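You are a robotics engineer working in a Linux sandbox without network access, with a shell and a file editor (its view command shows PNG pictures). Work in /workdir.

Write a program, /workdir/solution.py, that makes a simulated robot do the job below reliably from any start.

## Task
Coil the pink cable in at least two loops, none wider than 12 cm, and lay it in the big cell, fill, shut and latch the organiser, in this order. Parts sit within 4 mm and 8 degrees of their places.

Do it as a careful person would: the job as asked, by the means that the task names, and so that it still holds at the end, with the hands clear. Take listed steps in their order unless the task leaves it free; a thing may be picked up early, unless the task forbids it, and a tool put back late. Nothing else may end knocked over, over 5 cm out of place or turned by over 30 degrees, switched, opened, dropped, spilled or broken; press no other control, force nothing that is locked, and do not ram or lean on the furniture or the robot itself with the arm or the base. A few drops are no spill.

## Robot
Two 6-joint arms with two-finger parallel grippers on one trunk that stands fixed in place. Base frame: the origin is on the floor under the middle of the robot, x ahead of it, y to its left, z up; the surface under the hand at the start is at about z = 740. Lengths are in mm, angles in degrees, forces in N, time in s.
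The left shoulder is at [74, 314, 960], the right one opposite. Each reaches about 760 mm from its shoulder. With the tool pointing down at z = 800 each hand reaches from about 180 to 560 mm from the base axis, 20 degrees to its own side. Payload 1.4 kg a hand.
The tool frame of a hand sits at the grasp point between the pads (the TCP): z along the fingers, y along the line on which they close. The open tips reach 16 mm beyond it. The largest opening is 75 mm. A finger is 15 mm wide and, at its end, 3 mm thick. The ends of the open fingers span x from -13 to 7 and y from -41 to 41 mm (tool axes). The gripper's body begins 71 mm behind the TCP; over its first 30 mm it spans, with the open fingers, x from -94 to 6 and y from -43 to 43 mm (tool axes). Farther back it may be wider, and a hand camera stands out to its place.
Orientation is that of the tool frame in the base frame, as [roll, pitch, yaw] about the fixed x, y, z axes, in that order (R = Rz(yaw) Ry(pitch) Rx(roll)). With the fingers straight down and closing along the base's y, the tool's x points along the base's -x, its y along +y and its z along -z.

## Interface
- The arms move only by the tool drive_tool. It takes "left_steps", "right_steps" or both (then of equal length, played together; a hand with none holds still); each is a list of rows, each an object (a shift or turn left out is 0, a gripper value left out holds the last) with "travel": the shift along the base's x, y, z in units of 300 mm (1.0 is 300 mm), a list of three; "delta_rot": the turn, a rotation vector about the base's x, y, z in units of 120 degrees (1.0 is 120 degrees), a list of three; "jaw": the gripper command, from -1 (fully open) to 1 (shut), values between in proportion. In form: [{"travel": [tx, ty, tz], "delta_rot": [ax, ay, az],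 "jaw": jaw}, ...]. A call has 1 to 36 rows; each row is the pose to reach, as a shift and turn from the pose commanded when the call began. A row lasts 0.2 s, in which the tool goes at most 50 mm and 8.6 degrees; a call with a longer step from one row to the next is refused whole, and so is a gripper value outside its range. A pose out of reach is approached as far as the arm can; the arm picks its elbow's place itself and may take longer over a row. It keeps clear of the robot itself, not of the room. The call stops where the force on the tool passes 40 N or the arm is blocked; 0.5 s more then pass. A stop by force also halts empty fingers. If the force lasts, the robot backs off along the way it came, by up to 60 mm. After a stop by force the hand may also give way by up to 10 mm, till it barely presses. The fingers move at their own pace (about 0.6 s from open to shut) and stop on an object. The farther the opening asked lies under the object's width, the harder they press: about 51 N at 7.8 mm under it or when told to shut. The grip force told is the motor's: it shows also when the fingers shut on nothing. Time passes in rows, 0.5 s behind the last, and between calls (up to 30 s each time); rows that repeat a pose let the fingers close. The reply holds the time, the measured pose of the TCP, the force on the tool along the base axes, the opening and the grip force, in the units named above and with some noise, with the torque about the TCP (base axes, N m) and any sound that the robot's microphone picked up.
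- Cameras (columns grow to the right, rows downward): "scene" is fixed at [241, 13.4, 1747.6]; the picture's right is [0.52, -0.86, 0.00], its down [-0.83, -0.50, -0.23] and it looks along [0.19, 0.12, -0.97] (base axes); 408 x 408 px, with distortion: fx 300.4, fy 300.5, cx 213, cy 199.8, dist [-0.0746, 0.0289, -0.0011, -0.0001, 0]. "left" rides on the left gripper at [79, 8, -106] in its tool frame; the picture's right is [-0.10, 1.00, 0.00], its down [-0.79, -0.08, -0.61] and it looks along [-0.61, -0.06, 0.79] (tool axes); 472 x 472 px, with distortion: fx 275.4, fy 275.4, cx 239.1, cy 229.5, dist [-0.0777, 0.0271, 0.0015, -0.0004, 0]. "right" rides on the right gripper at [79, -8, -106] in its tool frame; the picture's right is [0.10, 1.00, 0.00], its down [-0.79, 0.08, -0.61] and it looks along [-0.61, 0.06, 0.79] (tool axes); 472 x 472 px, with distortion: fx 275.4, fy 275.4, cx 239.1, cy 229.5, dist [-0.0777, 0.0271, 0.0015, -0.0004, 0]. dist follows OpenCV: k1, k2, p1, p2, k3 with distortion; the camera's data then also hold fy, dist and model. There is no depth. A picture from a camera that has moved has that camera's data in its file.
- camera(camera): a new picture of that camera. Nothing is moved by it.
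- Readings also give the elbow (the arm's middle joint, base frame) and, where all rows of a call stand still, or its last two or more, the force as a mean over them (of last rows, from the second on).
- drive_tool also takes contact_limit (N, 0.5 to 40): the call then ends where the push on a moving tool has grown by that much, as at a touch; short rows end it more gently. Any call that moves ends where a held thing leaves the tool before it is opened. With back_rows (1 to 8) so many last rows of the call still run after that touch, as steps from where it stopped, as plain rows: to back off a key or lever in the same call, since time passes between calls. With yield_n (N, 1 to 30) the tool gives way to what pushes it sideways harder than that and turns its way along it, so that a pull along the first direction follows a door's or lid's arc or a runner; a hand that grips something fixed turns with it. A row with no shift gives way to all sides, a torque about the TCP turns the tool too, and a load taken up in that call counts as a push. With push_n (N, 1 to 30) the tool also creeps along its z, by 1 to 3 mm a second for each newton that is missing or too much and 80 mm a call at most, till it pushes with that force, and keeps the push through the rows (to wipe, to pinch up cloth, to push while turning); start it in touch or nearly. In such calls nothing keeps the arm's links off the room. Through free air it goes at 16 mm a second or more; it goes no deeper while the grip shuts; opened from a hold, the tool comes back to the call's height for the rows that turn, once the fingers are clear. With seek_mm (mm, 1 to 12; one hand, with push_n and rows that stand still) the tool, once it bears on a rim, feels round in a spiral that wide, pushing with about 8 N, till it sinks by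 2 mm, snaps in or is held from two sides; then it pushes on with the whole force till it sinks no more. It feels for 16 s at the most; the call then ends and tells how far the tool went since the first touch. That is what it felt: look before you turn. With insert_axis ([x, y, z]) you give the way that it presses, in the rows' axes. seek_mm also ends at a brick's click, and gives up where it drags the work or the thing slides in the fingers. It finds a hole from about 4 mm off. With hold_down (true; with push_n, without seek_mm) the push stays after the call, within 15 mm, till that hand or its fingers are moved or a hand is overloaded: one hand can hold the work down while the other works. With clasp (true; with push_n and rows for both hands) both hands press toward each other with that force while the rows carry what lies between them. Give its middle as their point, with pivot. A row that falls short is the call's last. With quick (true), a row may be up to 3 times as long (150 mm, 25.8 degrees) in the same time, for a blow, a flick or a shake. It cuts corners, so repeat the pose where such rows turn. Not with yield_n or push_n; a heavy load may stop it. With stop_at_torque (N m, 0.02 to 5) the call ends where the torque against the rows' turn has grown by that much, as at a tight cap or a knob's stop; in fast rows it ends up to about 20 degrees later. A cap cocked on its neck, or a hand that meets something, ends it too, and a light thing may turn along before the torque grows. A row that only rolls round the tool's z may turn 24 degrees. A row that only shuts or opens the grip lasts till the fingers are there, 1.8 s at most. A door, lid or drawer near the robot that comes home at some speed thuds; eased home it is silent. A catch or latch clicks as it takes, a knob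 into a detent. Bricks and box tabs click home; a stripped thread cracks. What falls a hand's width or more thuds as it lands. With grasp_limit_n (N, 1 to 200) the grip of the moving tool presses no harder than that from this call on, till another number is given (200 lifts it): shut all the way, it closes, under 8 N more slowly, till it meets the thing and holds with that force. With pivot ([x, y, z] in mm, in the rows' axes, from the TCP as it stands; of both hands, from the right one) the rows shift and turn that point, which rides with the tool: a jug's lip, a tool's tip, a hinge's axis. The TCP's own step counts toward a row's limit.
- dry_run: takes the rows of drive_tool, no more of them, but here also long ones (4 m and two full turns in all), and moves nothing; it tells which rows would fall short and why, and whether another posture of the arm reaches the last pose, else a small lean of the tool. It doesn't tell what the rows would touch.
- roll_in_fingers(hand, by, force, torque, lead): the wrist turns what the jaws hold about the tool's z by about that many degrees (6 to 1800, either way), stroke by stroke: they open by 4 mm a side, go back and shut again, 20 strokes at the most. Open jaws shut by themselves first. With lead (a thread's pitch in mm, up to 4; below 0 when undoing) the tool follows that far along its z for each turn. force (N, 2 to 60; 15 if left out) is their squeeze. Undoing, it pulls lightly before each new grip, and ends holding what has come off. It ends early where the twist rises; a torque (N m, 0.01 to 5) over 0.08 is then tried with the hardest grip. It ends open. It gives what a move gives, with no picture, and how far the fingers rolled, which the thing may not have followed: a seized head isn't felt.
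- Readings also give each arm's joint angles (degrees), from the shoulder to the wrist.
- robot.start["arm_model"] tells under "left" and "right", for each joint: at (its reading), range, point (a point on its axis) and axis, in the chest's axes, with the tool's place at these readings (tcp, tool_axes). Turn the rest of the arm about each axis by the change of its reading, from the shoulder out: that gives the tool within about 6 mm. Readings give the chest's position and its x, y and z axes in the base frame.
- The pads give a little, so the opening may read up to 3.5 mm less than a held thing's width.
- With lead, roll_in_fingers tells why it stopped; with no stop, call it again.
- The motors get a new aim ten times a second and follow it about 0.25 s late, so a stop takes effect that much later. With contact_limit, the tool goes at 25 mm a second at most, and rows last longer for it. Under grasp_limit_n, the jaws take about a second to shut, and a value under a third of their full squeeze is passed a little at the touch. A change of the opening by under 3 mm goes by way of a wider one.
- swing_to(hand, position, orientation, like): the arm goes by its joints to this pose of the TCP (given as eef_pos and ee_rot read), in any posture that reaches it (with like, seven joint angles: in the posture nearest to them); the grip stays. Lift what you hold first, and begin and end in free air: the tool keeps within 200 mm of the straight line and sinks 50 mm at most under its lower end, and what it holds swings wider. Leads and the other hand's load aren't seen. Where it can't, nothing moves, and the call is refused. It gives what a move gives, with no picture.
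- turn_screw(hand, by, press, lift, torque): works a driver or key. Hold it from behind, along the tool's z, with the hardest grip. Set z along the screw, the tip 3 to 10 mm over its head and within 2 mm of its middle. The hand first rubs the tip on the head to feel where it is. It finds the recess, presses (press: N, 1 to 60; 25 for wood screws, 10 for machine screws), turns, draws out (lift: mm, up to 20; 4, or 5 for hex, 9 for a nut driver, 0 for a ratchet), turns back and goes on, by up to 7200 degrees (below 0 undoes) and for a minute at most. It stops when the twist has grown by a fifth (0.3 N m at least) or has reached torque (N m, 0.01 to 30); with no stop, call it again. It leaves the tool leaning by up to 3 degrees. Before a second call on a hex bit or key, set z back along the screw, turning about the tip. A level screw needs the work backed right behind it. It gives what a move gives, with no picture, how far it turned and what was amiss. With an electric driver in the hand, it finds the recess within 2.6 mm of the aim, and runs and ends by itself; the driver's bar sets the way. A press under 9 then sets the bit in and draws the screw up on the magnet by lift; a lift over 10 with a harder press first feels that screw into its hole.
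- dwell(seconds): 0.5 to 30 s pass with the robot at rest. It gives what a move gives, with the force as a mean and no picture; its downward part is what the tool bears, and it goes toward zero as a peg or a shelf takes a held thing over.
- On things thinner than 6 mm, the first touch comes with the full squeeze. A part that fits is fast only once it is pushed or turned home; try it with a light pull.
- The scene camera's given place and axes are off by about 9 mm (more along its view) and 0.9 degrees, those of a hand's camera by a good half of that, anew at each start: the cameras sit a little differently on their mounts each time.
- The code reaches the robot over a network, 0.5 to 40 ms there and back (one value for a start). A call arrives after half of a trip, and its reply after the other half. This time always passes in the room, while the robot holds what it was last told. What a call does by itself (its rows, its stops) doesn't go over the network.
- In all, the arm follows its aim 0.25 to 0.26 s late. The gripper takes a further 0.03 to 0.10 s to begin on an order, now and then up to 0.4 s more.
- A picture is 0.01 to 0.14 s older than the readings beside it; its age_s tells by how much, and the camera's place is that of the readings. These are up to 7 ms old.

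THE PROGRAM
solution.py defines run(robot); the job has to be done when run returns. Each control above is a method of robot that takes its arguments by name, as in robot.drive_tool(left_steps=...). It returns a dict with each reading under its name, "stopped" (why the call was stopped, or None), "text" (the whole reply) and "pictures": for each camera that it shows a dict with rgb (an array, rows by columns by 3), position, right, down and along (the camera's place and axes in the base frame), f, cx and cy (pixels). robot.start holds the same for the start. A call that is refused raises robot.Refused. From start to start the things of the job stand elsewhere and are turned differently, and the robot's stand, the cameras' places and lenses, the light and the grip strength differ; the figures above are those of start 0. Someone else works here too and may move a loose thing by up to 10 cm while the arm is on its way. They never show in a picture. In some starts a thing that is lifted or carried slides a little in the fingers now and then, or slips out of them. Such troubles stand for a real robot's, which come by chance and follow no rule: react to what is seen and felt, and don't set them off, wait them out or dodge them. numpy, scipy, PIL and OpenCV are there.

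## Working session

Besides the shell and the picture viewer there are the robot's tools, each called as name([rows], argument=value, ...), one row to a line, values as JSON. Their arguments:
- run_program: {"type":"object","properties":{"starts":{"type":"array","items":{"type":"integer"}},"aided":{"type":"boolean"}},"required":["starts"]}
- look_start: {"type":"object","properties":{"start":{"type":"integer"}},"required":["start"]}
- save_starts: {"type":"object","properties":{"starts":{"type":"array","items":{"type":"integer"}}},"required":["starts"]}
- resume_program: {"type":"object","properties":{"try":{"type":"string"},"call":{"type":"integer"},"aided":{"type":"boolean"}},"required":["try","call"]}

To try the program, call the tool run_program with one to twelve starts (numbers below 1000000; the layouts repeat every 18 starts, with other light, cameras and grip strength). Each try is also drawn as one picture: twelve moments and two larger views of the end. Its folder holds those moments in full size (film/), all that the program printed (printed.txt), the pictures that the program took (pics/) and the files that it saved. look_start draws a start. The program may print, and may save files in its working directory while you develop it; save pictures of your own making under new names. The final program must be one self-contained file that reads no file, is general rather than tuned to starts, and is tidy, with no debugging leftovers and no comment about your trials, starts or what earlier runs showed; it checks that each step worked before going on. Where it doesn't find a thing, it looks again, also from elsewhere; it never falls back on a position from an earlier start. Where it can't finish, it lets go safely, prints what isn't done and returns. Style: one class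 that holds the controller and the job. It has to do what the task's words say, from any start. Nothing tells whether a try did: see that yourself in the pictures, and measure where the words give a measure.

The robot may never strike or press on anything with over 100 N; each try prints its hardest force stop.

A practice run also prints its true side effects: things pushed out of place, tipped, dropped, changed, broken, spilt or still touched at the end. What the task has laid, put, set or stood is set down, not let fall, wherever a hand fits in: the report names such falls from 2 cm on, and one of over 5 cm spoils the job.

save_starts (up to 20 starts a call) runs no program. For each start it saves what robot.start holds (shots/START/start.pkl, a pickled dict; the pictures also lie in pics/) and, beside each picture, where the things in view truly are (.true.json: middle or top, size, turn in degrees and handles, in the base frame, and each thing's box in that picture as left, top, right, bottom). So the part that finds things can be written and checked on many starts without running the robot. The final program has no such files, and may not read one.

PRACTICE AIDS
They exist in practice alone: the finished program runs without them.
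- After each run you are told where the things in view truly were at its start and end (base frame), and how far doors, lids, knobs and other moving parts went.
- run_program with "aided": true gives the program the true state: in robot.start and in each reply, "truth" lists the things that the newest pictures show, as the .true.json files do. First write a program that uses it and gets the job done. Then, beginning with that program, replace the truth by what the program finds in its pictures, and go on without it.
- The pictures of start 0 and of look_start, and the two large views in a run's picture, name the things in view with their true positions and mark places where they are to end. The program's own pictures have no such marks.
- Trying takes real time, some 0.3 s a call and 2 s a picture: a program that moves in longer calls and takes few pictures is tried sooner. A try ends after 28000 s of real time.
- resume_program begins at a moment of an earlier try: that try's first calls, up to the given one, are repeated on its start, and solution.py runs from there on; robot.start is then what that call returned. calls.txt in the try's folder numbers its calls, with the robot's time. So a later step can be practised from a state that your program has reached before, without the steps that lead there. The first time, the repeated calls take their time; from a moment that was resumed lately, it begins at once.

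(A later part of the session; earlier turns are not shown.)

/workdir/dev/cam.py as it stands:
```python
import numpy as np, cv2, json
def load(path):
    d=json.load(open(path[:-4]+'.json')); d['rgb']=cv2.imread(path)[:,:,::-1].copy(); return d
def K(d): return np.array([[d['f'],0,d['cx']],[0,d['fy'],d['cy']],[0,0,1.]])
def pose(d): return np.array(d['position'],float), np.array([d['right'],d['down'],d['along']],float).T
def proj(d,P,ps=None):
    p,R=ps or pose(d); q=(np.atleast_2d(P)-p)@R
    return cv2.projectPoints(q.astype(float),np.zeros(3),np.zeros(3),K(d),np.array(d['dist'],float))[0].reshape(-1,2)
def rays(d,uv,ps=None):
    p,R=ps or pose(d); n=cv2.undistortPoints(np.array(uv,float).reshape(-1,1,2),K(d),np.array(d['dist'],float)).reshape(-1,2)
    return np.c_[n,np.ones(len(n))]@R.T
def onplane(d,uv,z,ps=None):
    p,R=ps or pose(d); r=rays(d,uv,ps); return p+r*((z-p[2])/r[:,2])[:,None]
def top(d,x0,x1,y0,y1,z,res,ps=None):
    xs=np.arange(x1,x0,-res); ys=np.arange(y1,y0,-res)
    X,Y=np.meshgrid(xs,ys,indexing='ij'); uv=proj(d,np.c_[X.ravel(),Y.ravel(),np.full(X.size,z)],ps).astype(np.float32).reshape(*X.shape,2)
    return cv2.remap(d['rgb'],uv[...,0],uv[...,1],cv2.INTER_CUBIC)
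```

View /workdir/v/a.png

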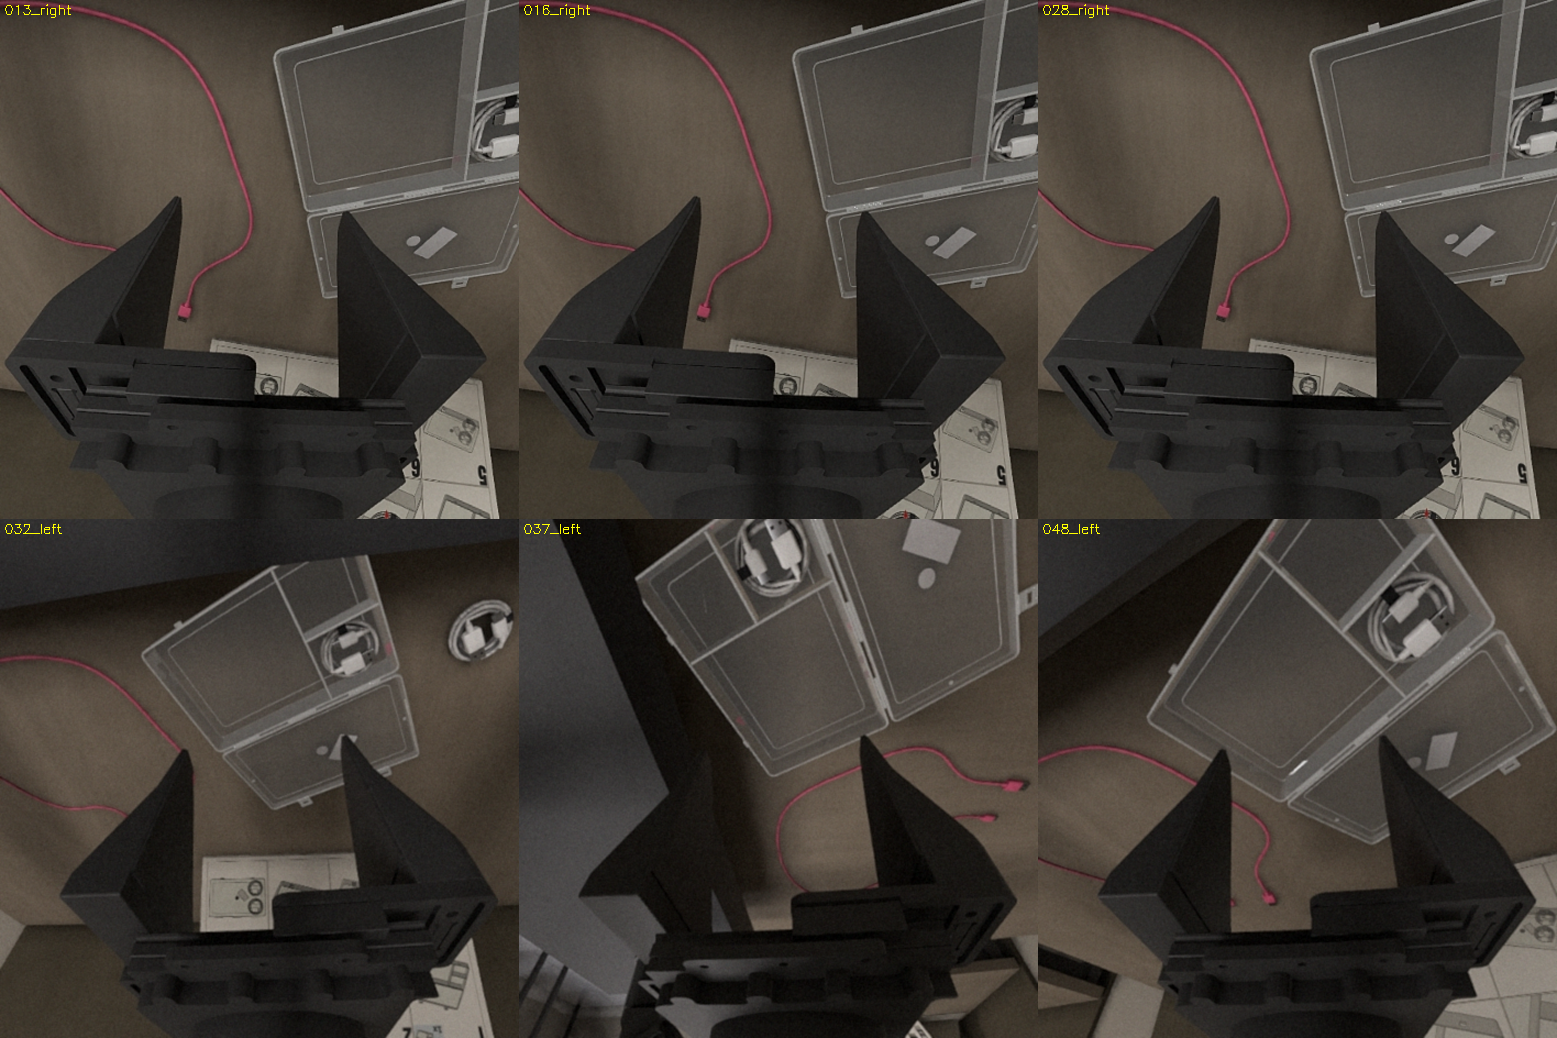

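```bash
cd /workdir; head -c 2500 runs/013_start5/calls.txt; python - <<'E'
import pickle
for st in (5,13,2):
  D=pickle.load(open(f'/workdir/runs/013_start{st}/cal.pkl','rb'))
  for l in D['log']: print(st,l['h'][0],l['p'],l['rot'],l['q'])
E
```

```text
1 1.4 s drive_tool
2 1.4 s camera
3 3.7 s drive_tool
4 3.7 s camera
5 7.3 s drive_tool
6 7.3 s camera
7 9.4 s drive_tool
8 9.4 s camera
9 10.6 s drive_tool
10 10.6 s camera
11 12.1 s drive_tool
12 12.2 s camera
13 12.9 s drive_tool
14 12.9 s camera
15 13.7 s drive_tool
16 13.7 s camera
17 14.4 s drive_tool
18 14.4 s camera
19 15.2 s drive_tool
20 15.2 s camera
21 15.9 s drive_tool
22 15.9 s camera
23 16.7 s drive_tool
24 16.7 s camera
25 17.4 s drive_tool
26 17.4 s camera
27 19.4 s drive_tool
28 20.5 s drive_tool
29 20.5 s camera
30 22.5 s drive_tool
31 22.5 s camera
32 24.4 s drive_tool
33 24.4 s camera
34 26.4 s drive_tool
35 26.4 s camera
36 28.3 s drive_tool
37 28.4 s camera
38 30.3 s drive_tool
39 30.3 s camera
40 32.2 s drive_tool
41 32.3 s camera
42 33.8 s drive_tool
43 33.8 s camera
5 r [334.4, -237.2, 932.6] [179.7, 0.8, 179.7] [11.0, 11.6, 0.0, 102.5, 65.1, 89.9, 11.3]
5 r [337.2, -227.0, 928.1] [-179.8, -0.2, 120.5] [6.6, 7.9, 0.0, 108.0, 64.3, 89.9, 66.1]
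5 r [337.8, -244.0, 928.3] [179.9, -0.1, -130.4] [16.3, 11.5, 0.0, 103.8, 64.9, 90.0, -33.3]
5 r [298.8, -235.6, 900.1] [180.0, 14.6, -179.8] [15.0, -6.5, 0.0, 128.4, 44.0, 93.7, 14.4]
5 r [357.3, -235.3, 851.1] [-179.5, 0.5, -179.9] [11.0, 22.2, 0.0, 108.1, 49.3, 90.6, 10.9]
5 r [280.2, -77.6, 898.7] [-179.7, 0.0, -179.7] [40.3, 18.6, 0.0, 101.5, 60.1, 90.3, 40.0]
5 r [280.2, -77.5, 898.8] [-179.7, 0.0, -179.7] [40.3, 18.6, 0.0, 101.5, 60.1, 90.3, 40.0]
5 r [280.2, -77.5, 898.8] [-179.7, 0.0, -179.7] [40.3, 18.6, 0.0, 101.5, 60.1, 90.3, 40.0]
5 r [280.2, -77.5, 898.8] [-179.7, 0.0, -179.7] [40.3, 18.6, 0.0, 101.5, 60.1, 90.3, 40.0]
5 r [280.3, -77.5, 898.8] [-179.7, 0.0, -179.7] [40.3, 18.6, 0.0, 101.5, 60.1, 90.3, 40.0]
5 r [280.3, -77.5, 898.9] [-179.7, 0.0, -179.7] [40.3, 18.6, 0.0, 101.5, 60.1, 90.3, 40.0]
5 r [280.7, -76.1, 899.0] [-179.9, 0.2, 179.9] [40.3, 18.6, 0.0, 101.5, 59.9, 90.2, 40.4]
5 r [280.7, -76.1, 899.0] [-179.9, 0.2, 179.9] [40.3, 18.6, 0.0, 101.5, 59.9, 90.2, 40.4]
5 l [235.5, 23.7, 935.2] [-179.5, 0.6, 179.6] [51.7, 17.7, 0.0, 94.2, 67.4, 90.2, 51.3]
5 l [237.2, 32.3, 931.0] [179.9, 0.1, 135.5] [55.1, 20.9, 0.0, 90.9, 68.1, 90.1, 10.5]
5 l [244.2, 24.2, 905.0] [179.7, 0.2, 90.6] [60.1, 22.8, 0.0, 94.1, 62.7, 90.2, -29.3]
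5 l [200.9, 66.0, 900.4] [-179.8, 19.2, 135.0] [59.5, -4.9, 0.0, 127.4, 38.7, 94.6, 13.7]
5 l [142.5, 25.4, 948.7] [179.8, 19.7, -180.0] [76.1, 1.5, 0.0, 109.1, 64.7, 109.1, 75.3]
5 l [239.5, 26.7, 900.4] [179.5, 0.3, -140.4] [49.1, 14.6, 0.0, 106.4, 59.6, 90.3, 88.7]
5 l [249.6, 69.2, 869.1] [-160.4, -0.2, -179.9] [36.8, 8.0, 0.0, 125.0, 35.1, 74.3, 38.6]
5 l [256.3, 19.8, 851.8] [-179.6, 0.0, 160.3] [51.0, 28.6, 0.0, 98.5, 52.7, 89.7, 31.3]
13 r [266.6, -135.1, 931.3] [-179.7, -0.2, -180.0] [33.5, 7.4, 0.0, 107.9, 65.0, 90.2, 33.5]
13 r [271.4, -127.5, 929.4] [-179.6, 0.1, 120.4] [30.0, 1.0, 0.0, 115.1, 64.2, 90.1, 89.6]
13 r [272.2, -143.8, 929.6] [180.0, 0.0, -130.6] [38.3, 8.6, 0.0, 106.9, 64.5, 90.0, -11.1]
13 r [233.2, -135.9, 899.8] [-179.8, 14.5, -179.8] [43.4, -7.4, 0.0, 129.0, 47.9, 100.0, 42.3]
13 r [290.3, -136.8, 850.2] [179.9, 0.6, 180.0] [30.9, 16.7, 0.0, 115.9, 46.9, 90.2, 30.9]
13 r [321.5, 81.2, 904.4] [179.5, 20.3, -135.4] [55.8, 34.6, 0.0, 76.4, 48.9, 93.3, 10.5]
13 r [267.4, 121.0, 953.0] [179.8, 19.9, -179.8] [65.5, 43.9, 0.0, 49.1, 78.2, 107.9, 63.8]
13 r [371.1, 76.3, 872.2] [160.3, 0.3, 179.7] [42.1, 46.2, 0.0, 67.0, 53.0, 75.8, 44.1]
13 l [354.5, 124.1, 932.0] [-179.6, 0.4, 179.7] [27.4, 24.3, 0.0, 85.9, 69.3, 89.8, 27.1]
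13 l [360.3, 130.3, 930.8] [179.9, 0.1, 135.6] [31.2, 26.1, 0.0, 83.5, 70.2, 90.1, -13.2]
13 l [364.6, 124.4, 896.5] [-179.3, -0.6, 90.5] [35.8, 25.9, 0.0, 91.9, 63.2, 90.1, -53.7]
13 l [322.9, 167.2, 898.4] [179.9, 19.4, 134.7] [26.0, 0.0, 0.0, 123.2, 38.3, 83.7, -18.3]
13 l [266.0, 124.5, 947.2] [179.8, 19.4, 179.7] [42.4, -6.1, 0.0, 117.2, 54.4, 103.0, 40.5]
13 l [362.5, 123.4, 901.4] [-179.6, 0.6, -140.5] [24.0, 22.5, 0.0, 95.5, 61.5, 90.3, 63.4]
13 l [373.0, 168.3, 874.1] [-160.2, 0.8, -179.7] [12.0, 23.0, 0.0, 103.6, 48.2, 70.8, 13.1]
13 l [377.6, 117.8, 853.2] [-179.7, 0.5, 160.4] [28.6, 34.5, 0.0, 88.7, 56.3, 89.7, 9.0]
2 r [342.4, -338.5, 932.0] [-179.4, 0.7, 179.8] [-6.5, 12.5, 0.0, 101.5, 65.2, 90.5, -6.3]
2 r [347.3, -326.2, 928.1] [-179.6, -0.3, 120.3] [-11.7, 11.1, 0.0, 104.2, 65.1, 90.0, 48.0]
2 r [345.9, -344.4, 928.1] [179.7, -0.4, -130.6] [-2.0, 10.9, 0.0, 104.5, 65.1, 90.1, -51.4]
2 r [309.8, -334.2, 899.5] [179.7, 14.6, -179.3] [-8.0, -5.4, 0.0, 127.5, 43.5, 87.5, -8.4]
2 r [368.1, -338.5, 848.7] [179.8, 0.4, -179.9] [-6.3, 23.8, 0.0, 106.4, 49.5, 89.8, -6.4]
2 r [331.1, -0.2, 900.8] [179.4, 20.2, -135.3] [47.8, 21.8, 0.0, 96.5, 41.5, 90.5, 2.9]
2 r [277.0, 42.8, 951.5] [179.5, 20.1, -179.7] [59.5, 24.6, 0.0, 80.2, 64.2, 106.9, 57.5]
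2 r [375.6, 41.9, 904.1] [179.4, 0.3, 140.3] [42.0, 47.5, 0.0, 54.8, 77.0, 90.2, 81.7]
2 r [380.9, -4.0, 864.1] [160.7, -0.5, 179.8] [33.3, 38.2, 0.0, 82.6, 48.6, 73.7, 35.2]
2 l [362.5, 43.1, 934.9] [-179.8, 0.4, 179.5] [36.6, 36.6, 0.0, 66.4, 76.6, 90.1, 36.2]
2 l [368.8, 50.9, 933.0] [179.9, 0.4, 135.5] [39.5, 39.2, 0.0, 62.6, 77.8, 90.1, -5.0]
2 l [375.7, 46.3, 895.2] [-179.5, -0.5, 90.2] [43.3, 39.1, 0.0, 71.4, 70.2, 90.0, -46.5]
2 l [331.5, 85.7, 898.3] [-179.9, 19.5, 134.3] [37.9, 10.5, 0.0, 111.7, 38.4, 87.3, -7.4]
2 l [275.8, 43.9, 951.4] [-179.7, 20.0, 179.7] [51.9, 8.0, 0.0, 101.9, 57.1, 105.3, 49.8]
2 l [375.1, 45.8, 901.9] [-179.5, 0.4, -140.3] [33.0, 33.0, 0.0, 79.6, 66.8, 90.2, 72.7]
2 l [380.5, 88.9, 868.1] [-160.6, 0.0, -179.7] [23.1, 29.7, 0.0, 95.3, 47.1, 72.3, 24.7]
2 l [387.4, 38.6, 853.0] [-179.6, 0.3, 160.3] [36.7, 46.6, 0.0, 68.1, 64.9, 89.7, 17.0]
```

View /workdir/runs/013_start5/film.png

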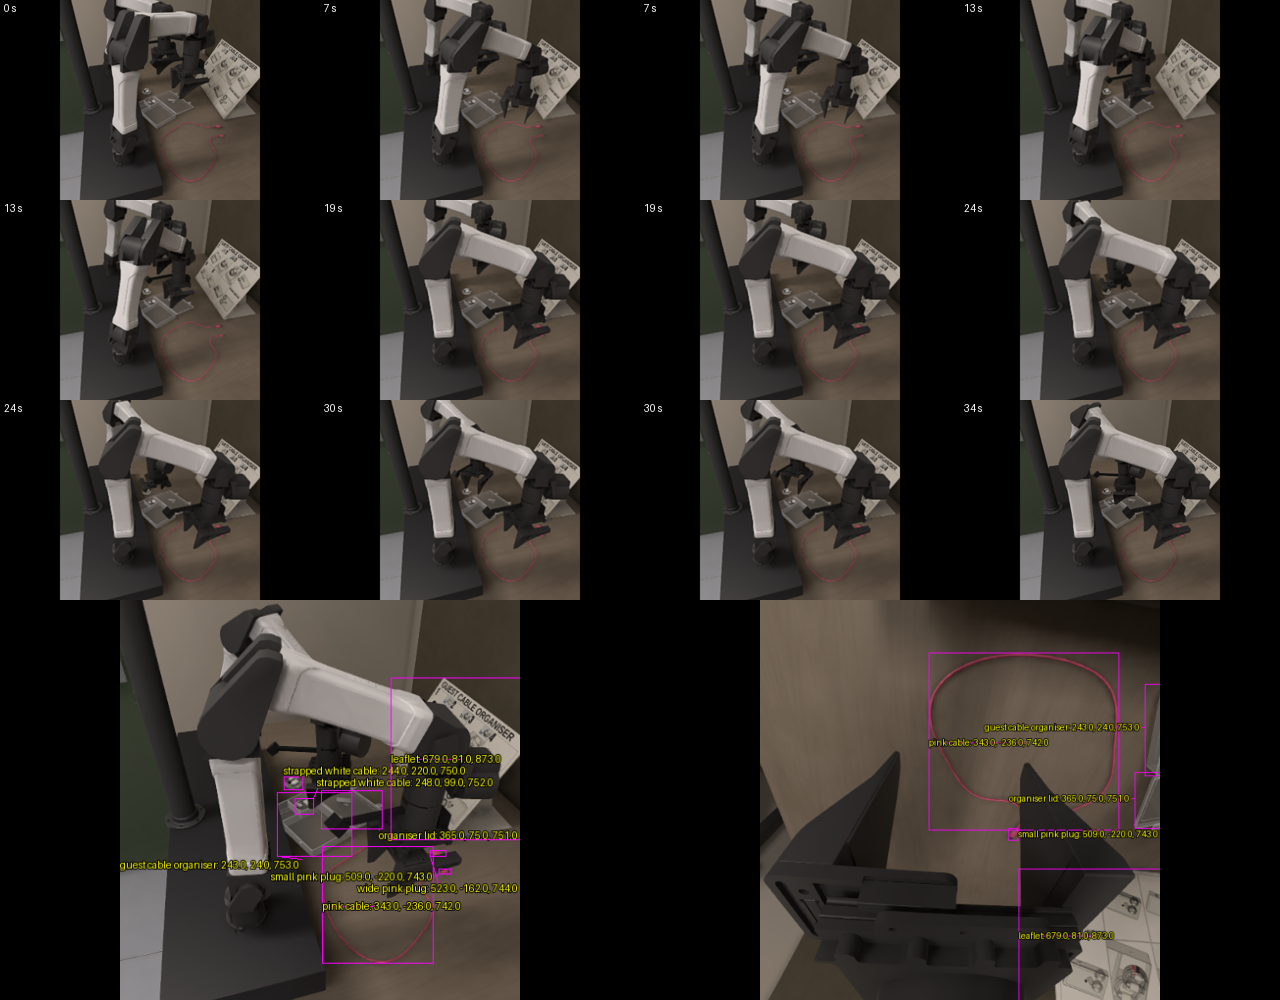

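```bash
cd /workdir
cat > dev/org.py <<'E'
import numpy as np, cv2
from scipy import ndimage as ndi
from scipy.spatial.transform import Rotation as Rot
def segs(m):
    a,b,c,d,zr=m['u0'],m['u1'],m['v0'],m['v1'],m['zr']
    S=[((a+4,c,zr),(b-4,c,zr)),((a+4,d,zr),(b-4,d,zr)),((a,c+4,zr),(a,d-4,zr)),((b,c+4,zr),(b,d-4,zr)),
       ((m['ud'],c+2,m['zd']),(m['ud'],d-2,m['zd'])),((m['ud']+2,m['vd'],m['zd']),(b-2,m['vd'],m['zd']))]
    return np.array(S,float)
M0=dict(u0=-67,u1=133.5,v0=-63,v1=63,zr=767,ud=67,vd=0,zd=766)
def world(P,c,yaw):
    t=np.radians(yaw); u=-np.array([np.cos(t),np.sin(t)]); v=np.array([u[1],-u[0]])
    return np.c_[c+P[:,:1]*u+P[:,1:2]*v,P[:,2]]
def sample(S,step=5):
    P=[];T=[];I=[]
    for i,(a,b) in enumerate(S):
        n=max(2,int(np.linalg.norm(b-a)/step)); P+=list(np.linspace(a,b,n)); T+=[(b-a)/np.linalg.norm(b-a)]*n; I+=[i]*n
    return np.array(P),np.array(T),np.array(I)
E
cat > /tmp/r.py <<'E'
import sys,pickle; sys.path.insert(0,'dev')
from cam import *; from org import *
ims=[]
for st,ks in ((5,(13,15,18)),(13,(5,8,10)),(2,(7,9,11))):
  D=pickle.load(open(f'runs/013_start{st}/cal.pkl','rb')); T={t['name']:t for t in D['truth']}; c=T['big cell']
  for k in ks:
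    d=D['log'][k]['pic']; im=cv2.resize(cv2.convertScaleAbs(d['rgb'][:330,:,::-1],alpha=1.4),None,fx=1.1,fy=1.1)
    P,_,_=sample(segs(M0)); uv=proj(d,world(P,np.array(c['top'][:2]),c['yaw']))*1.1
    for q in uv: cv2.circle(im,tuple(np.int32(np.round(q))),1,(0,255,0),-1)
    ims.append(im)
cv2.imwrite('v/a.png',np.vstack([np.hstack(ims[i:i+3]) for i in (0,3,6)]))
E
python /tmp/r.py
```

```text
(no output)
```

View /workdir/v/a.png

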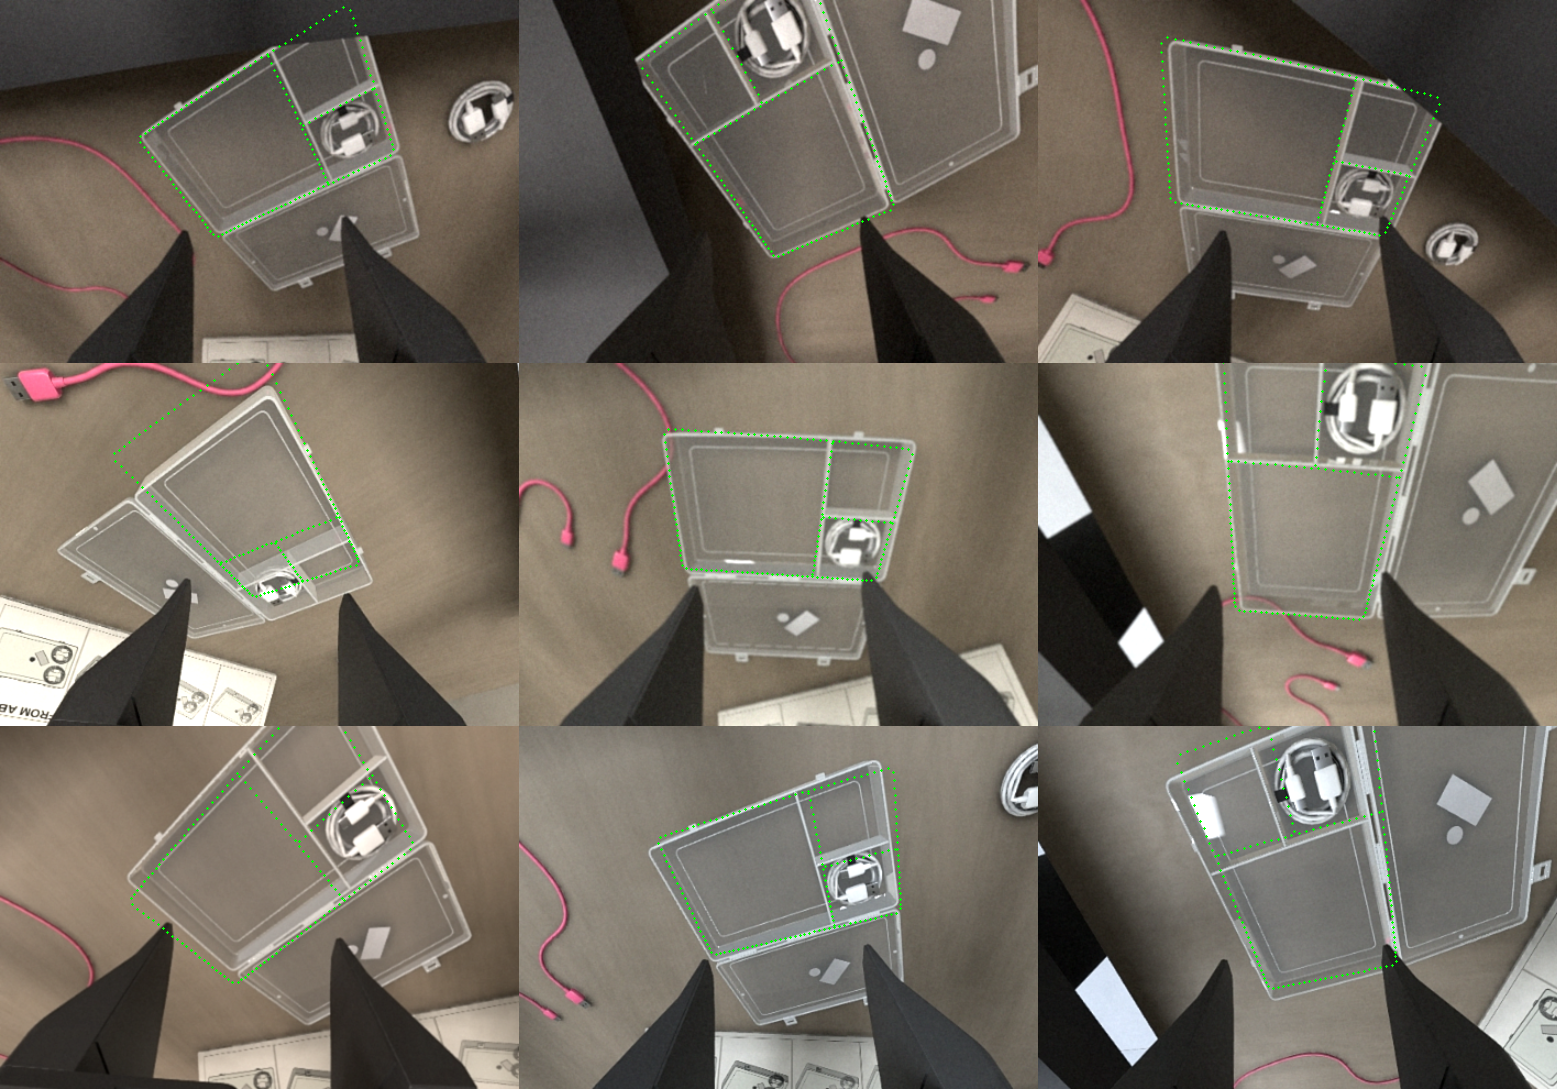

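```bash
cd /workdir; cat >> dev/org.py <<'E'
from cam import proj, pose
from scipy.optimize import least_squares
def bright(d): return np.log(cv2.GaussianBlur(d['rgb'][...,2].astype(np.float32)*0.6+d['rgb'][...,1]*0.4,(0,0),0.7).astype(np.float32)+25)
def hand_mask(d,hand):
    m=np.ones((472,472),np.uint8)
    poly=np.array([[163,172],[176,200],[165,312],[300,340],[300,190],[318,186],[455,325],[410,400],[410,472],[60,472],[60,400],[-5,330],[95,220]])
    if hand=='left': poly=np.c_[478-poly[:,0],poly[:,1]+25]
    return m
def coarse(d,ps=None,box=(120,560,-220,280),yaws=np.arange(-136,-43,2.),res=2.,k=4):
    I=bright(d); S=segs(M0); out=[]
    c0=np.array([(box[0]+box[1])/2,(box[2]+box[3])/2]); h=int((max(box[1]-box[0],box[3]-box[2])/2+130)/res)
    g=np.arange(-h,h+1)*res; U,V=np.meshgrid(g,g,indexing='ij')
    W=np.c_[c0[0]+U.ravel(),c0[1]+V.ravel(),np.full(U.size,767.)]
    p,R=ps or pose(d); q=(W-p)@R; ok=(q[:,2]>0.55*np.linalg.norm(q,axis=1))
    uv=np.full((len(W),2),-9,np.float32); uv[ok]=proj(d,W[ok],ps); uv=uv.reshape(*U.shape,2)
    F=cv2.remap(I,uv[...,0],uv[...,1],cv2.INTER_LINEAR,borderValue=np.nan)
    for yaw in yaws:
        Q=world(np.c_[U.ravel(),V.ravel(),U.ravel()*0],c0,yaw)[:,:2]; m=((Q-c0)/res+h).astype(np.float32).reshape(*U.shape,2)
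        G=cv2.remap(F,m[...,1],m[...,0],cv2.INTER_LINEAR,borderValue=np.nan); sc=0; rid=[]
        for ax in (0,1):
            r=np.nan_to_num(G-np.maximum(np.roll(G,2,ax),np.roll(G,-2,ax)))
            r=ndi.uniform_filter1d(np.clip(r,-0.03,0.08),7,1-ax); rid.append(ndi.maximum_filter1d(r,3,ax).clip(0))
        for a,b in S:
            ax=0 if a[0]==b[0] else 1; n=int(np.linalg.norm(b-a)/res); mid=np.round((a+b)[:2]/2/res).astype(int)
            sc=sc+np.roll(ndi.uniform_filter1d(rid[ax],n,1-ax)*n,-mid,(0,1))
        i=np.unravel_index(sc.argmax(),sc.shape); out.append((sc[i],world(np.array([[g[i[0]],g[i[1]],0]]),c0,yaw)[0,:2],yaw))
    return sorted(out,key=lambda o:-o[0])[:k]
def edge_obs(d,I,W,T,ps,rng):
    uv=proj(d,W,ps); t=proj(d,W+T,ps)-uv; t/=np.linalg.norm(t,axis=1)[:,None]; n=np.c_[-t[:,1],t[:,0]]
    o=np.arange(-rng-3,rng+3.1,0.5)
    pr=np.mean([ndi.map_coordinates(I,(uv[:,None]+o[None,:,None]*n[:,None]+k*t[:,None]).transpose(2,0,1)[::-1],order=1,cval=np.nan) for k in (-2,0,2)],0)
    r=np.nan_to_num(pr[:,6:-6]-np.maximum(pr[:,:-12],pr[:,12:])*0.6-np.minimum(pr[:,:-12],pr[:,12:])*0.4); o=o[6:-6]
    i=(r*np.exp(-0.5*(o/rng)**2)).argmax(1); s=r[np.arange(len(r)),i]
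    good=(s>0.04)&(i>0)&(i<len(o)-1); i=np.clip(i,1,len(o)-2); a,b,c=[r[np.arange(len(r)),i+k] for k in (-1,0,1)]
    off=o[i]+np.clip(0.25*(a-c)/np.minimum(a-2*b+c,-1e-6),-.5,.5)
    return good,uv+off[:,None]*n,n
def refine(d,S,c,yaw,ps,rngs=(9,6,4,3,2.5)):
    I=bright(d); P,T,idx=sample(S,4); W=world(P,c,yaw); T=world(P+T,c,yaw)-W; p0,R0=ps
    f=lambda x:(p0+x[:3],Rot.from_rotvec(x[3:]/200).as_matrix()@R0); x=np.zeros(6)
    for rng in rngs:
        good,obs,n=edge_obs(d,I,W,T,f(x),rng)
        res=lambda x:np.r_[((proj(d,W[good],f(x))-obs[good])*n[good]).sum(1),x/40]
        x=least_squares(res,x,loss='cauchy',f_scale=rng/5,max_nfev=12).x
    e=res(x)[:-6]
    return f(x),(np.abs(e)<1).sum(),(idx[good],P[good],obs[good],n[good],e)
E
cat > /tmp/r.py <<'E'
import sys,pickle,time; sys.path.insert(0,'dev')
from cam import *; from org import *
out={}; ims=[]
for st in (5,13,2):
  D=pickle.load(open(f'runs/013_start{st}/cal.pkl','rb')); T={t['name']:t for t in D['truth']}; c=T['big cell']; C=np.array(c['top'][:2])
  for k,l in enumerate(D['log']):
    if st==5 and 5<k<13: continue
    d=l['pic']; t=time.time(); cand=coarse(d); s,cc,yaw=cand[0]
    if np.linalg.norm(cc-C)>50: print(st,k,'miss',round(s,1)); continue
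    p,R=pose(d); Rz=Rot.from_euler('z',c['yaw']-yaw,degrees=True).as_matrix()
    ps,n,o=refine(d,segs(M0),C,c['yaw'],(Rz@(p-np.r_[cc,0])+np.r_[C,0],Rz@R))
    print(st,k,l['h'][0],round(s,1),n,np.round(ps[0]-p,1),np.round(Rot.from_matrix(ps[1]@R.T).as_rotvec(degrees=True),1),round(time.time()-t,1))
    out[st,k]=(ps,n)
    if (st,k) in ((13,10),(2,11),(2,16),(13,15)):
        for z in (742,766):
            U,V=np.meshgrid(np.arange(145,-80,-.5),np.arange(215,-80,-.5)); uv=proj(d,world(np.c_[U.ravel(),V.ravel(),np.full(U.size,z)],C,c['yaw']),ps).astype(np.float32).reshape(*U.shape,2)
            if z==742: ims.append(cv2.remap(d['rgb'][:,:,::-1],uv[...,0],uv[...,1],cv2.INTER_CUBIC))
pickle.dump(out,open('v/poses.pkl','wb')); cv2.imwrite('v/a.png',np.hstack(ims))
E
python /tmp/r.py
```

```text
5 0 miss 8.6
5 1 miss 4.7
5 2 r 16.0 112 [12.1  7.9  5.2] [-1.8  1.8  2.1] 0.7
5 3 miss 6.9
5 4 miss 9.2
5 5 r 18.4 112 [ 23.7 -16.4  -6.4] [0.6 2.2 2.6] 0.6
5 13 l 25.7 152 [ 4.2  3.5 -0.9] [-1.3  0.3 -0.4] 0.6
5 14 l 26.2 127 [ -7.9  10.3 -14.8] [-3.  -2.4 -0.2] 0.7
5 15 l 26.0 166 [-2.2  2.9 -1.5] [-0.7 -1.6 -0.1] 0.6
5 16 l 19.7 135 [-3.9  2.7 -4.9] [-0.8 -1.6 -0.4] 0.7
5 17 miss 14.3
5 18 l 26.8 159 [-6.7 -2.5 -2. ] [-0.5 -1.9 -0.5] 0.7
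5 19 l 25.2 121 [-3.7  6.6 -7.4] [-2.2 -1.2 -0.2] 0.7
5 20 l 23.5 163 [-6.   1.7 -4.2] [-0.7 -2.1 -0.3] 0.7
13 0 r 12.4 102 [8.  0.1 2. ] [ 0.1  3.8 -3.3] 0.6
13 1 miss 5.7
13 2 miss 11.1
13 3 r 10.2 99 [ 5.3 -2.   1.6] [-0.1  3.8 -3.2] 0.6
13 4 miss 9.3
13 5 r 15.5 151 [-10.1 -10.9  15. ] [-3.5  3.5 -3.5] 0.6
13 6 r 17.1 194 [11.1 -9.   2.7] [-1.5  4.2 -3.1] 0.6
13 7 r 23.4 183 [ 5.4 -7.   5. ] [-1.4  4.3 -3.1] 0.6
13 8 l 28.2 166 [12.2 17.  -1.5] [-2.7  2.1 -3.1] 0.6
13 9 l 26.6 153 [27.8  6.2 -4.1] [-1.5  5.2 -2.9] 0.7
13 10 l 23.4 152 [12.3  3.3 -9.9] [-1.9  2.7 -2.7] 0.7
13 11 l 24.4 184 [17.   7.1 -5.2] [-1.4  2.  -4.1] 0.7
13 12 l 19.9 184 [13.9 15.5  4.3] [-0.1  3.5 -3.8] 0.7
13 13 l 24.4 164 [ 2.3 13.   0.3] [-1.6  1.3 -3.2] 0.6
13 14 l 25.7 182 [ 9.6 11.  -4.8] [-2.7  0.2 -3. ] 0.7
13 15 l 25.5 166 [12.4 12.5 -3.3] [-2.3  1.9 -2.9] 0.6
2 0 miss 5.2
2 1 miss 3.9
2 2 miss 5.2
2 3 miss 5.0
2 4 miss 5.6
2 5 r 26.0 176 [11.5  3.1  2.9] [-2.3  0.4  2. ] 0.7
2 6 r 25.5 195 [16.6 -0.1  3.4] [-3.2  0.6  2. ] 0.7
2 7 r 25.1 131 [37.9 -1.6 -2.1] [-2.7  6.8  2.5] 0.7
2 8 r 23.7 172 [ 9.8  1.5 -1.7] [-2.  -0.5  2.1] 0.7
2 9 l 28.4 170 [8.9 6.2 0.1] [ 1.3  1.6 -4. ] 0.6
2 10 l 28.3 139 [38.2 15.1 -2. ] [-0.8  6.3 -3.9] 0.7
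2 11 l 26.4 118 [  3.5  11.9 -11.8] [-1.8 -1.4 -4. ] 0.6
2 12 l 25.8 186 [ 2.7  6.2 -2.9] [ 2.  -1.7 -3.5] 0.6
2 13 l 30.3 197 [2.4 5.1 1.5] [ 2.9  0.5 -3.2] 0.6
2 14 l 27.5 176 [-6.4  0.2 -3.2] [ 1.7 -0.3 -4.1] 0.6
2 15 l 27.6 181 [-3.   3.9 -3.3] [ 1.7 -1.5 -3.8] 0.6
2 16 l 23.8 171 [-0.2  6.  -1.7] [ 1.4 -0.8 -3.9] 0.6
```

View /workdir/v/a.png

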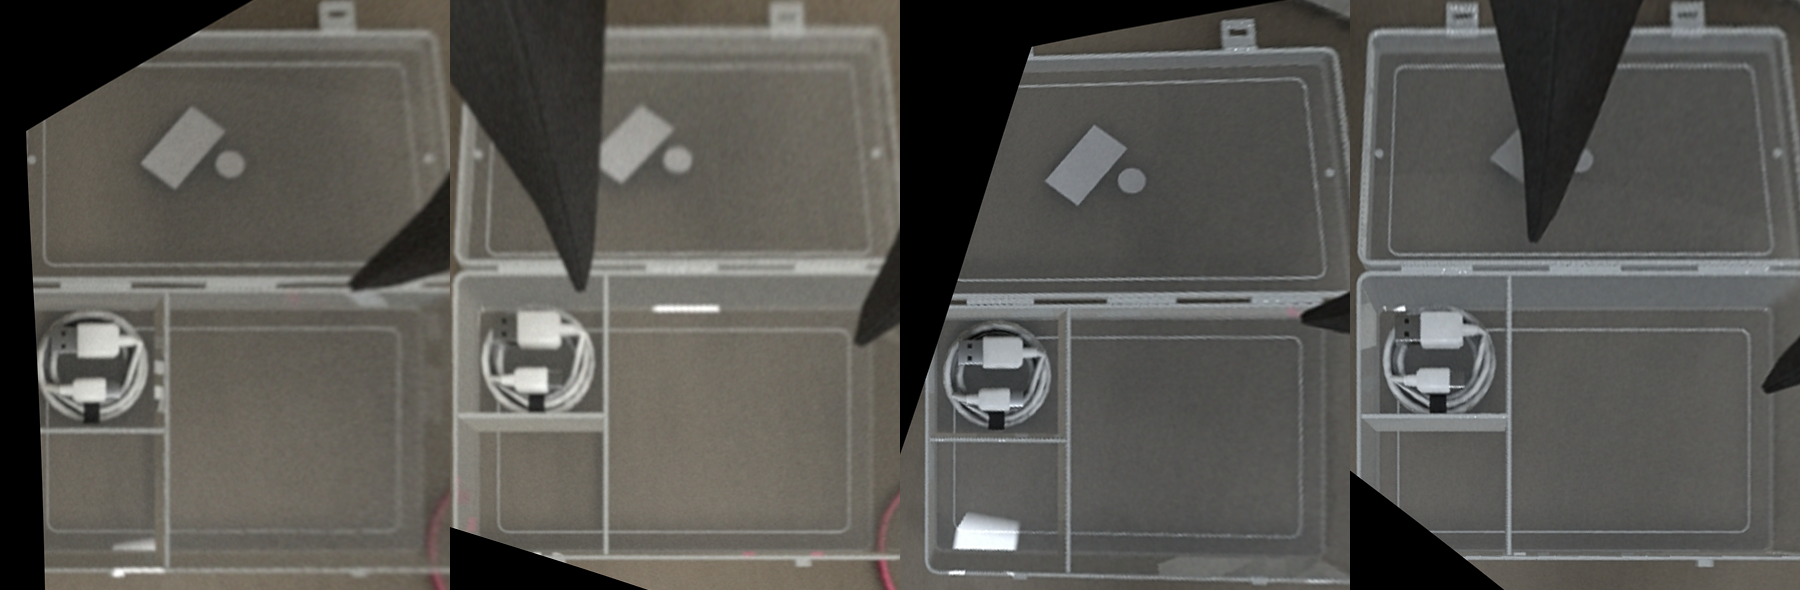

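```bash
cd /workdir; cat >> dev/org.py <<'E'
M1=dict(u0=-67,u1=133.5,v0=-63,v1=63,ud=67,vd=0,zd=766,f0=-55,f1=121.5,fv=50.5,fz=741,t0=3,t1=129,h0=0,t2=15.5,t3=116.5,h1=7,l0=-67,l1=133.5)
def segs2(m):
    def rect(a,b,lo,hi,r=4):
        lo,hi=np.array(lo,float),np.array(hi,float); e=(hi-lo)/np.linalg.norm(hi-lo)*r
        return [((a+r,*lo),(b-r,*lo)),((a+r,*hi),(b-r,*hi)),((a,*(lo+e)),(a,*(hi-e))),((b,*(lo+e)),(b,*(hi-e)))]
    c,s=np.cos(np.radians(8.4)),np.sin(np.radians(8.4)); lid=lambda t,h:(66+t*c-h*s,767-t*s-h*c)
    S=list(segs(dict(m,zr=767)))+rect(m['f0'],m['f1'],(-m['fv'],m['fz']),(m['fv'],m['fz']))
    S+=rect(m['l0'],m['l1'],lid(m['t0'],m['h0']),lid(m['t1'],m['h0']))+rect(m['f0'],m['f1'],lid(m['t2'],m['h1']),lid(m['t3'],m['h1']))
    return np.array(S,float)
E
cat > /tmp/r.py <<'E'
import sys,pickle,time; sys.path.insert(0,'dev')
from cam import *; from org import *
poses=pickle.load(open('v/poses.pkl','rb')); DD={st:pickle.load(open(f'runs/013_start{st}/cal.pkl','rb')) for st in (5,13,2)}
cell={st:[t for t in D['truth'] if t['name']=='big cell'][0] for st,D in DD.items()}
m=dict(M1); keys=[k for k in m if k not in('u0','u1','v0')]
cur={}
for key,(ps,n) in poses.items():
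    st,k=key; d=DD[st]['log'][k]['pic']; c=cell[st]; C=np.array(c['top'][:2]); best=None
    for a in ((0,0),(3,0),(-3,0),(0,3),(0,-3)):
        Q=Rot.from_rotvec([*a,0],degrees=True).as_matrix(); o=np.r_[C,767]+[0,30,0]
        r=refine(d,segs2(m),C,c['yaw'],(o+Q@(ps[0]-o),Q@ps[1]),(5,4,3,2.5))
        if best is None or r[1]>best[1]: best=r
    cur[key]=best
for it in range(4):
    x0=np.array([m[k] for k in keys],float); A=[];b=[]
    for key,(ps,n,(idx,P,obs,nn,e)) in cur.items():
        st,k=key; d=DD[st]['log'][k]['pic']; c=cell[st]; C=np.array(c['top'][:2]); S0=segs2(m)
        t=((P-S0[idx,0])*(S0[idx,1]-S0[idx,0])).sum(1)/((S0[idx,1]-S0[idx,0])**2).sum(1)
        def res(x,y):
            S=segs2(dict(m,**dict(zip(keys,x)))); Pn=S[idx,0]+t[:,None]*(S[idx,1]-S[idx,0])
            return ((proj(d,world(Pn,C,c['yaw']),(ps[0]+y[:3],Rot.from_rotvec(y[3:]/200).as_matrix()@ps[1]))-obs)*nn).sum(1)
        r=res(x0,np.zeros(6)); w=1/np.sqrt(1+(r/0.5)**2)
        Jx=np.array([(res(x0+0.1*v,np.zeros(6))-r)/.1 for v in np.eye(len(keys))]).T*w[:,None]; Jy=np.array([(res(x0,0.1*v)-r)/.1 for v in np.eye(6)]).T*w[:,None]
        Pm=np.eye(len(r))-Jy@np.linalg.pinv(Jy); A.append(Pm@Jx); b.append(-Pm@(r*w))
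    A=np.vstack(A+[np.eye(len(keys))*1.0]); b=np.concatenate(b+[np.zeros(len(keys))]); dx=np.linalg.lstsq(A,b,rcond=None)[0]
    m.update({k:round(float(v),1) for k,v in zip(keys,x0+dx)}); 
    for key in cur:
        st,k=key; c=cell[st]; cur[key]=refine(DD[st]['log'][k]['pic'],segs2(m),np.array(c['top'][:2]),c['yaw'],cur[key][0],(4,3,2.5))
print(m)
for (st,k),(ps,n,o) in cur.items():
    l=DD[st]['log'][k]; p,R=pose(l['pic']); print(st,k,l['h'][0],n,round(np.median(np.abs(o[4])),2),np.round(ps[0]-p,1),np.round(Rot.from_matrix(ps[1]@R.T).as_rotvec(degrees=True),1))
pickle.dump((m,cur),open('v/poses2.pkl','wb'))
E
time python /tmp/r.py
```

```text
{'u0': -67, 'u1': 133.5, 'v0': -63, 'v1': 63.0, 'ud': 66.9, 'vd': 0.0, 'zd': 766.2, 'f0': -54.9, 'f1': 121.6, 'fv': 50.6, 'fz': 741.2, 't0': 2.2, 't1': 127.4, 'h0': 0.9, 't2': 12.5, 't3': 116.5, 'h1': 7.0, 'l0': -67.0, 'l1': 133.1}
5 2 r 260 0.14 [13.6  8.4  4.6] [-1.8  2.   2.2]
5 5 r 408 0.14 [17.1 -2.2  2.3] [-2.9  0.7  2.5]
5 13 l 461 0.16 [-5.4 -1.3 -3.4] [-0.4 -1.7 -0.3]
5 14 l 524 0.17 [-3.5  1.7 -3.7] [-0.7 -1.5 -0.3]
5 15 l 450 0.14 [-0.6  3.2 -2.1] [-0.8 -1.3 -0.2]
5 16 l 406 0.17 [-4.7  1.9 -4.8] [-0.6 -1.9 -0.4]
5 18 l 460 0.16 [-6.  -3.5 -2. ] [-0.3 -1.8 -0.6]
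5 19 l 502 0.15 [-7.   0.4 -2.6] [-0.2 -2.1 -0.4]
5 20 l 482 0.13 [-4.8  1.3 -3.6] [-0.6 -1.7 -0.3]
13 0 r 206 0.3 [4.7 1.4 7.6] [-0.7  3.6 -3.4]
13 3 r 230 0.49 [-0.8 -2.8 12.3] [-1.1  3.9 -3.5]
13 5 r 278 0.42 [ -4.3 -24.3  15. ] [-1.3  5.1 -2.8]
13 6 r 439 0.35 [ 6.9 -5.8  0.1] [-2.1  3.2 -3.3]
13 7 r 459 0.16 [ 6.8 -6.9  5.6] [-1.5  4.6 -3.1]
13 8 l 430 0.2 [10.3 14.1 -1.7] [-2.2  1.8 -3.1]
13 9 l 484 0.16 [14.6  9.  -5.8] [-2.1  2.4 -2.9]
13 10 l 449 0.19 [ 14.7   2.8 -10.6] [-1.9  3.2 -2.8]
13 11 l 420 0.26 [14.   6.6 -5.6] [-1.3  1.2 -4. ]
13 12 l 396 0.41 [ 8.8 16.3 -0. ] [-0.3  2.3 -3.7]
13 13 l 472 0.19 [ 3.6 12.5  0.6] [-1.5  1.6 -3.2]
13 14 l 431 0.17 [ 9.2 10.1 -4.1] [-2.5  0.1 -3. ]
13 15 l 448 0.16 [12.7 11.9 -3.1] [-2.2  2.  -2.9]
2 5 r 434 0.21 [7.3 5.  3.2] [-2.7 -0.6  1.8]
2 6 r 405 0.35 [12.  -0.8 -0.5] [-3.1 -0.5  2. ]
2 7 r 173 1.11 [24.8  2.4 -4.2] [-3.8  3.9  3.5]
2 8 r 443 0.17 [10.4  2.  -1.2] [-2.2 -0.3  2.1]
2 9 l 480 0.15 [-0.7  3.9 -2.2] [ 1.8 -0.4 -3.9]
2 10 l 534 0.17 [ 4.7  5.4 -0.4] [ 1.5 -0.7 -3.9]
2 11 l 483 0.14 [ 8.9  3.6 -0.4] [ 0.9 -0.7 -3.9]
2 12 l 489 0.21 [ 2.9  6.  -2.1] [ 2.1 -1.7 -3.7]
2 13 l 423 0.28 [-1.9  4.8 -2.8] [ 3.  -0.6 -3.3]
2 14 l 491 0.18 [-5.  -0.  -2.9] [ 1.7  0.1 -4.1]
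2 15 l 457 0.16 [-2.3  3.6 -2.9] [ 1.7 -1.3 -3.9]
2 16 l 504 0.15 [ 0.7  5.6 -1.2] [ 1.5 -0.6 -3.9]
real	0m14.258s
user	0m15.324s
sys	0m0.379s
```

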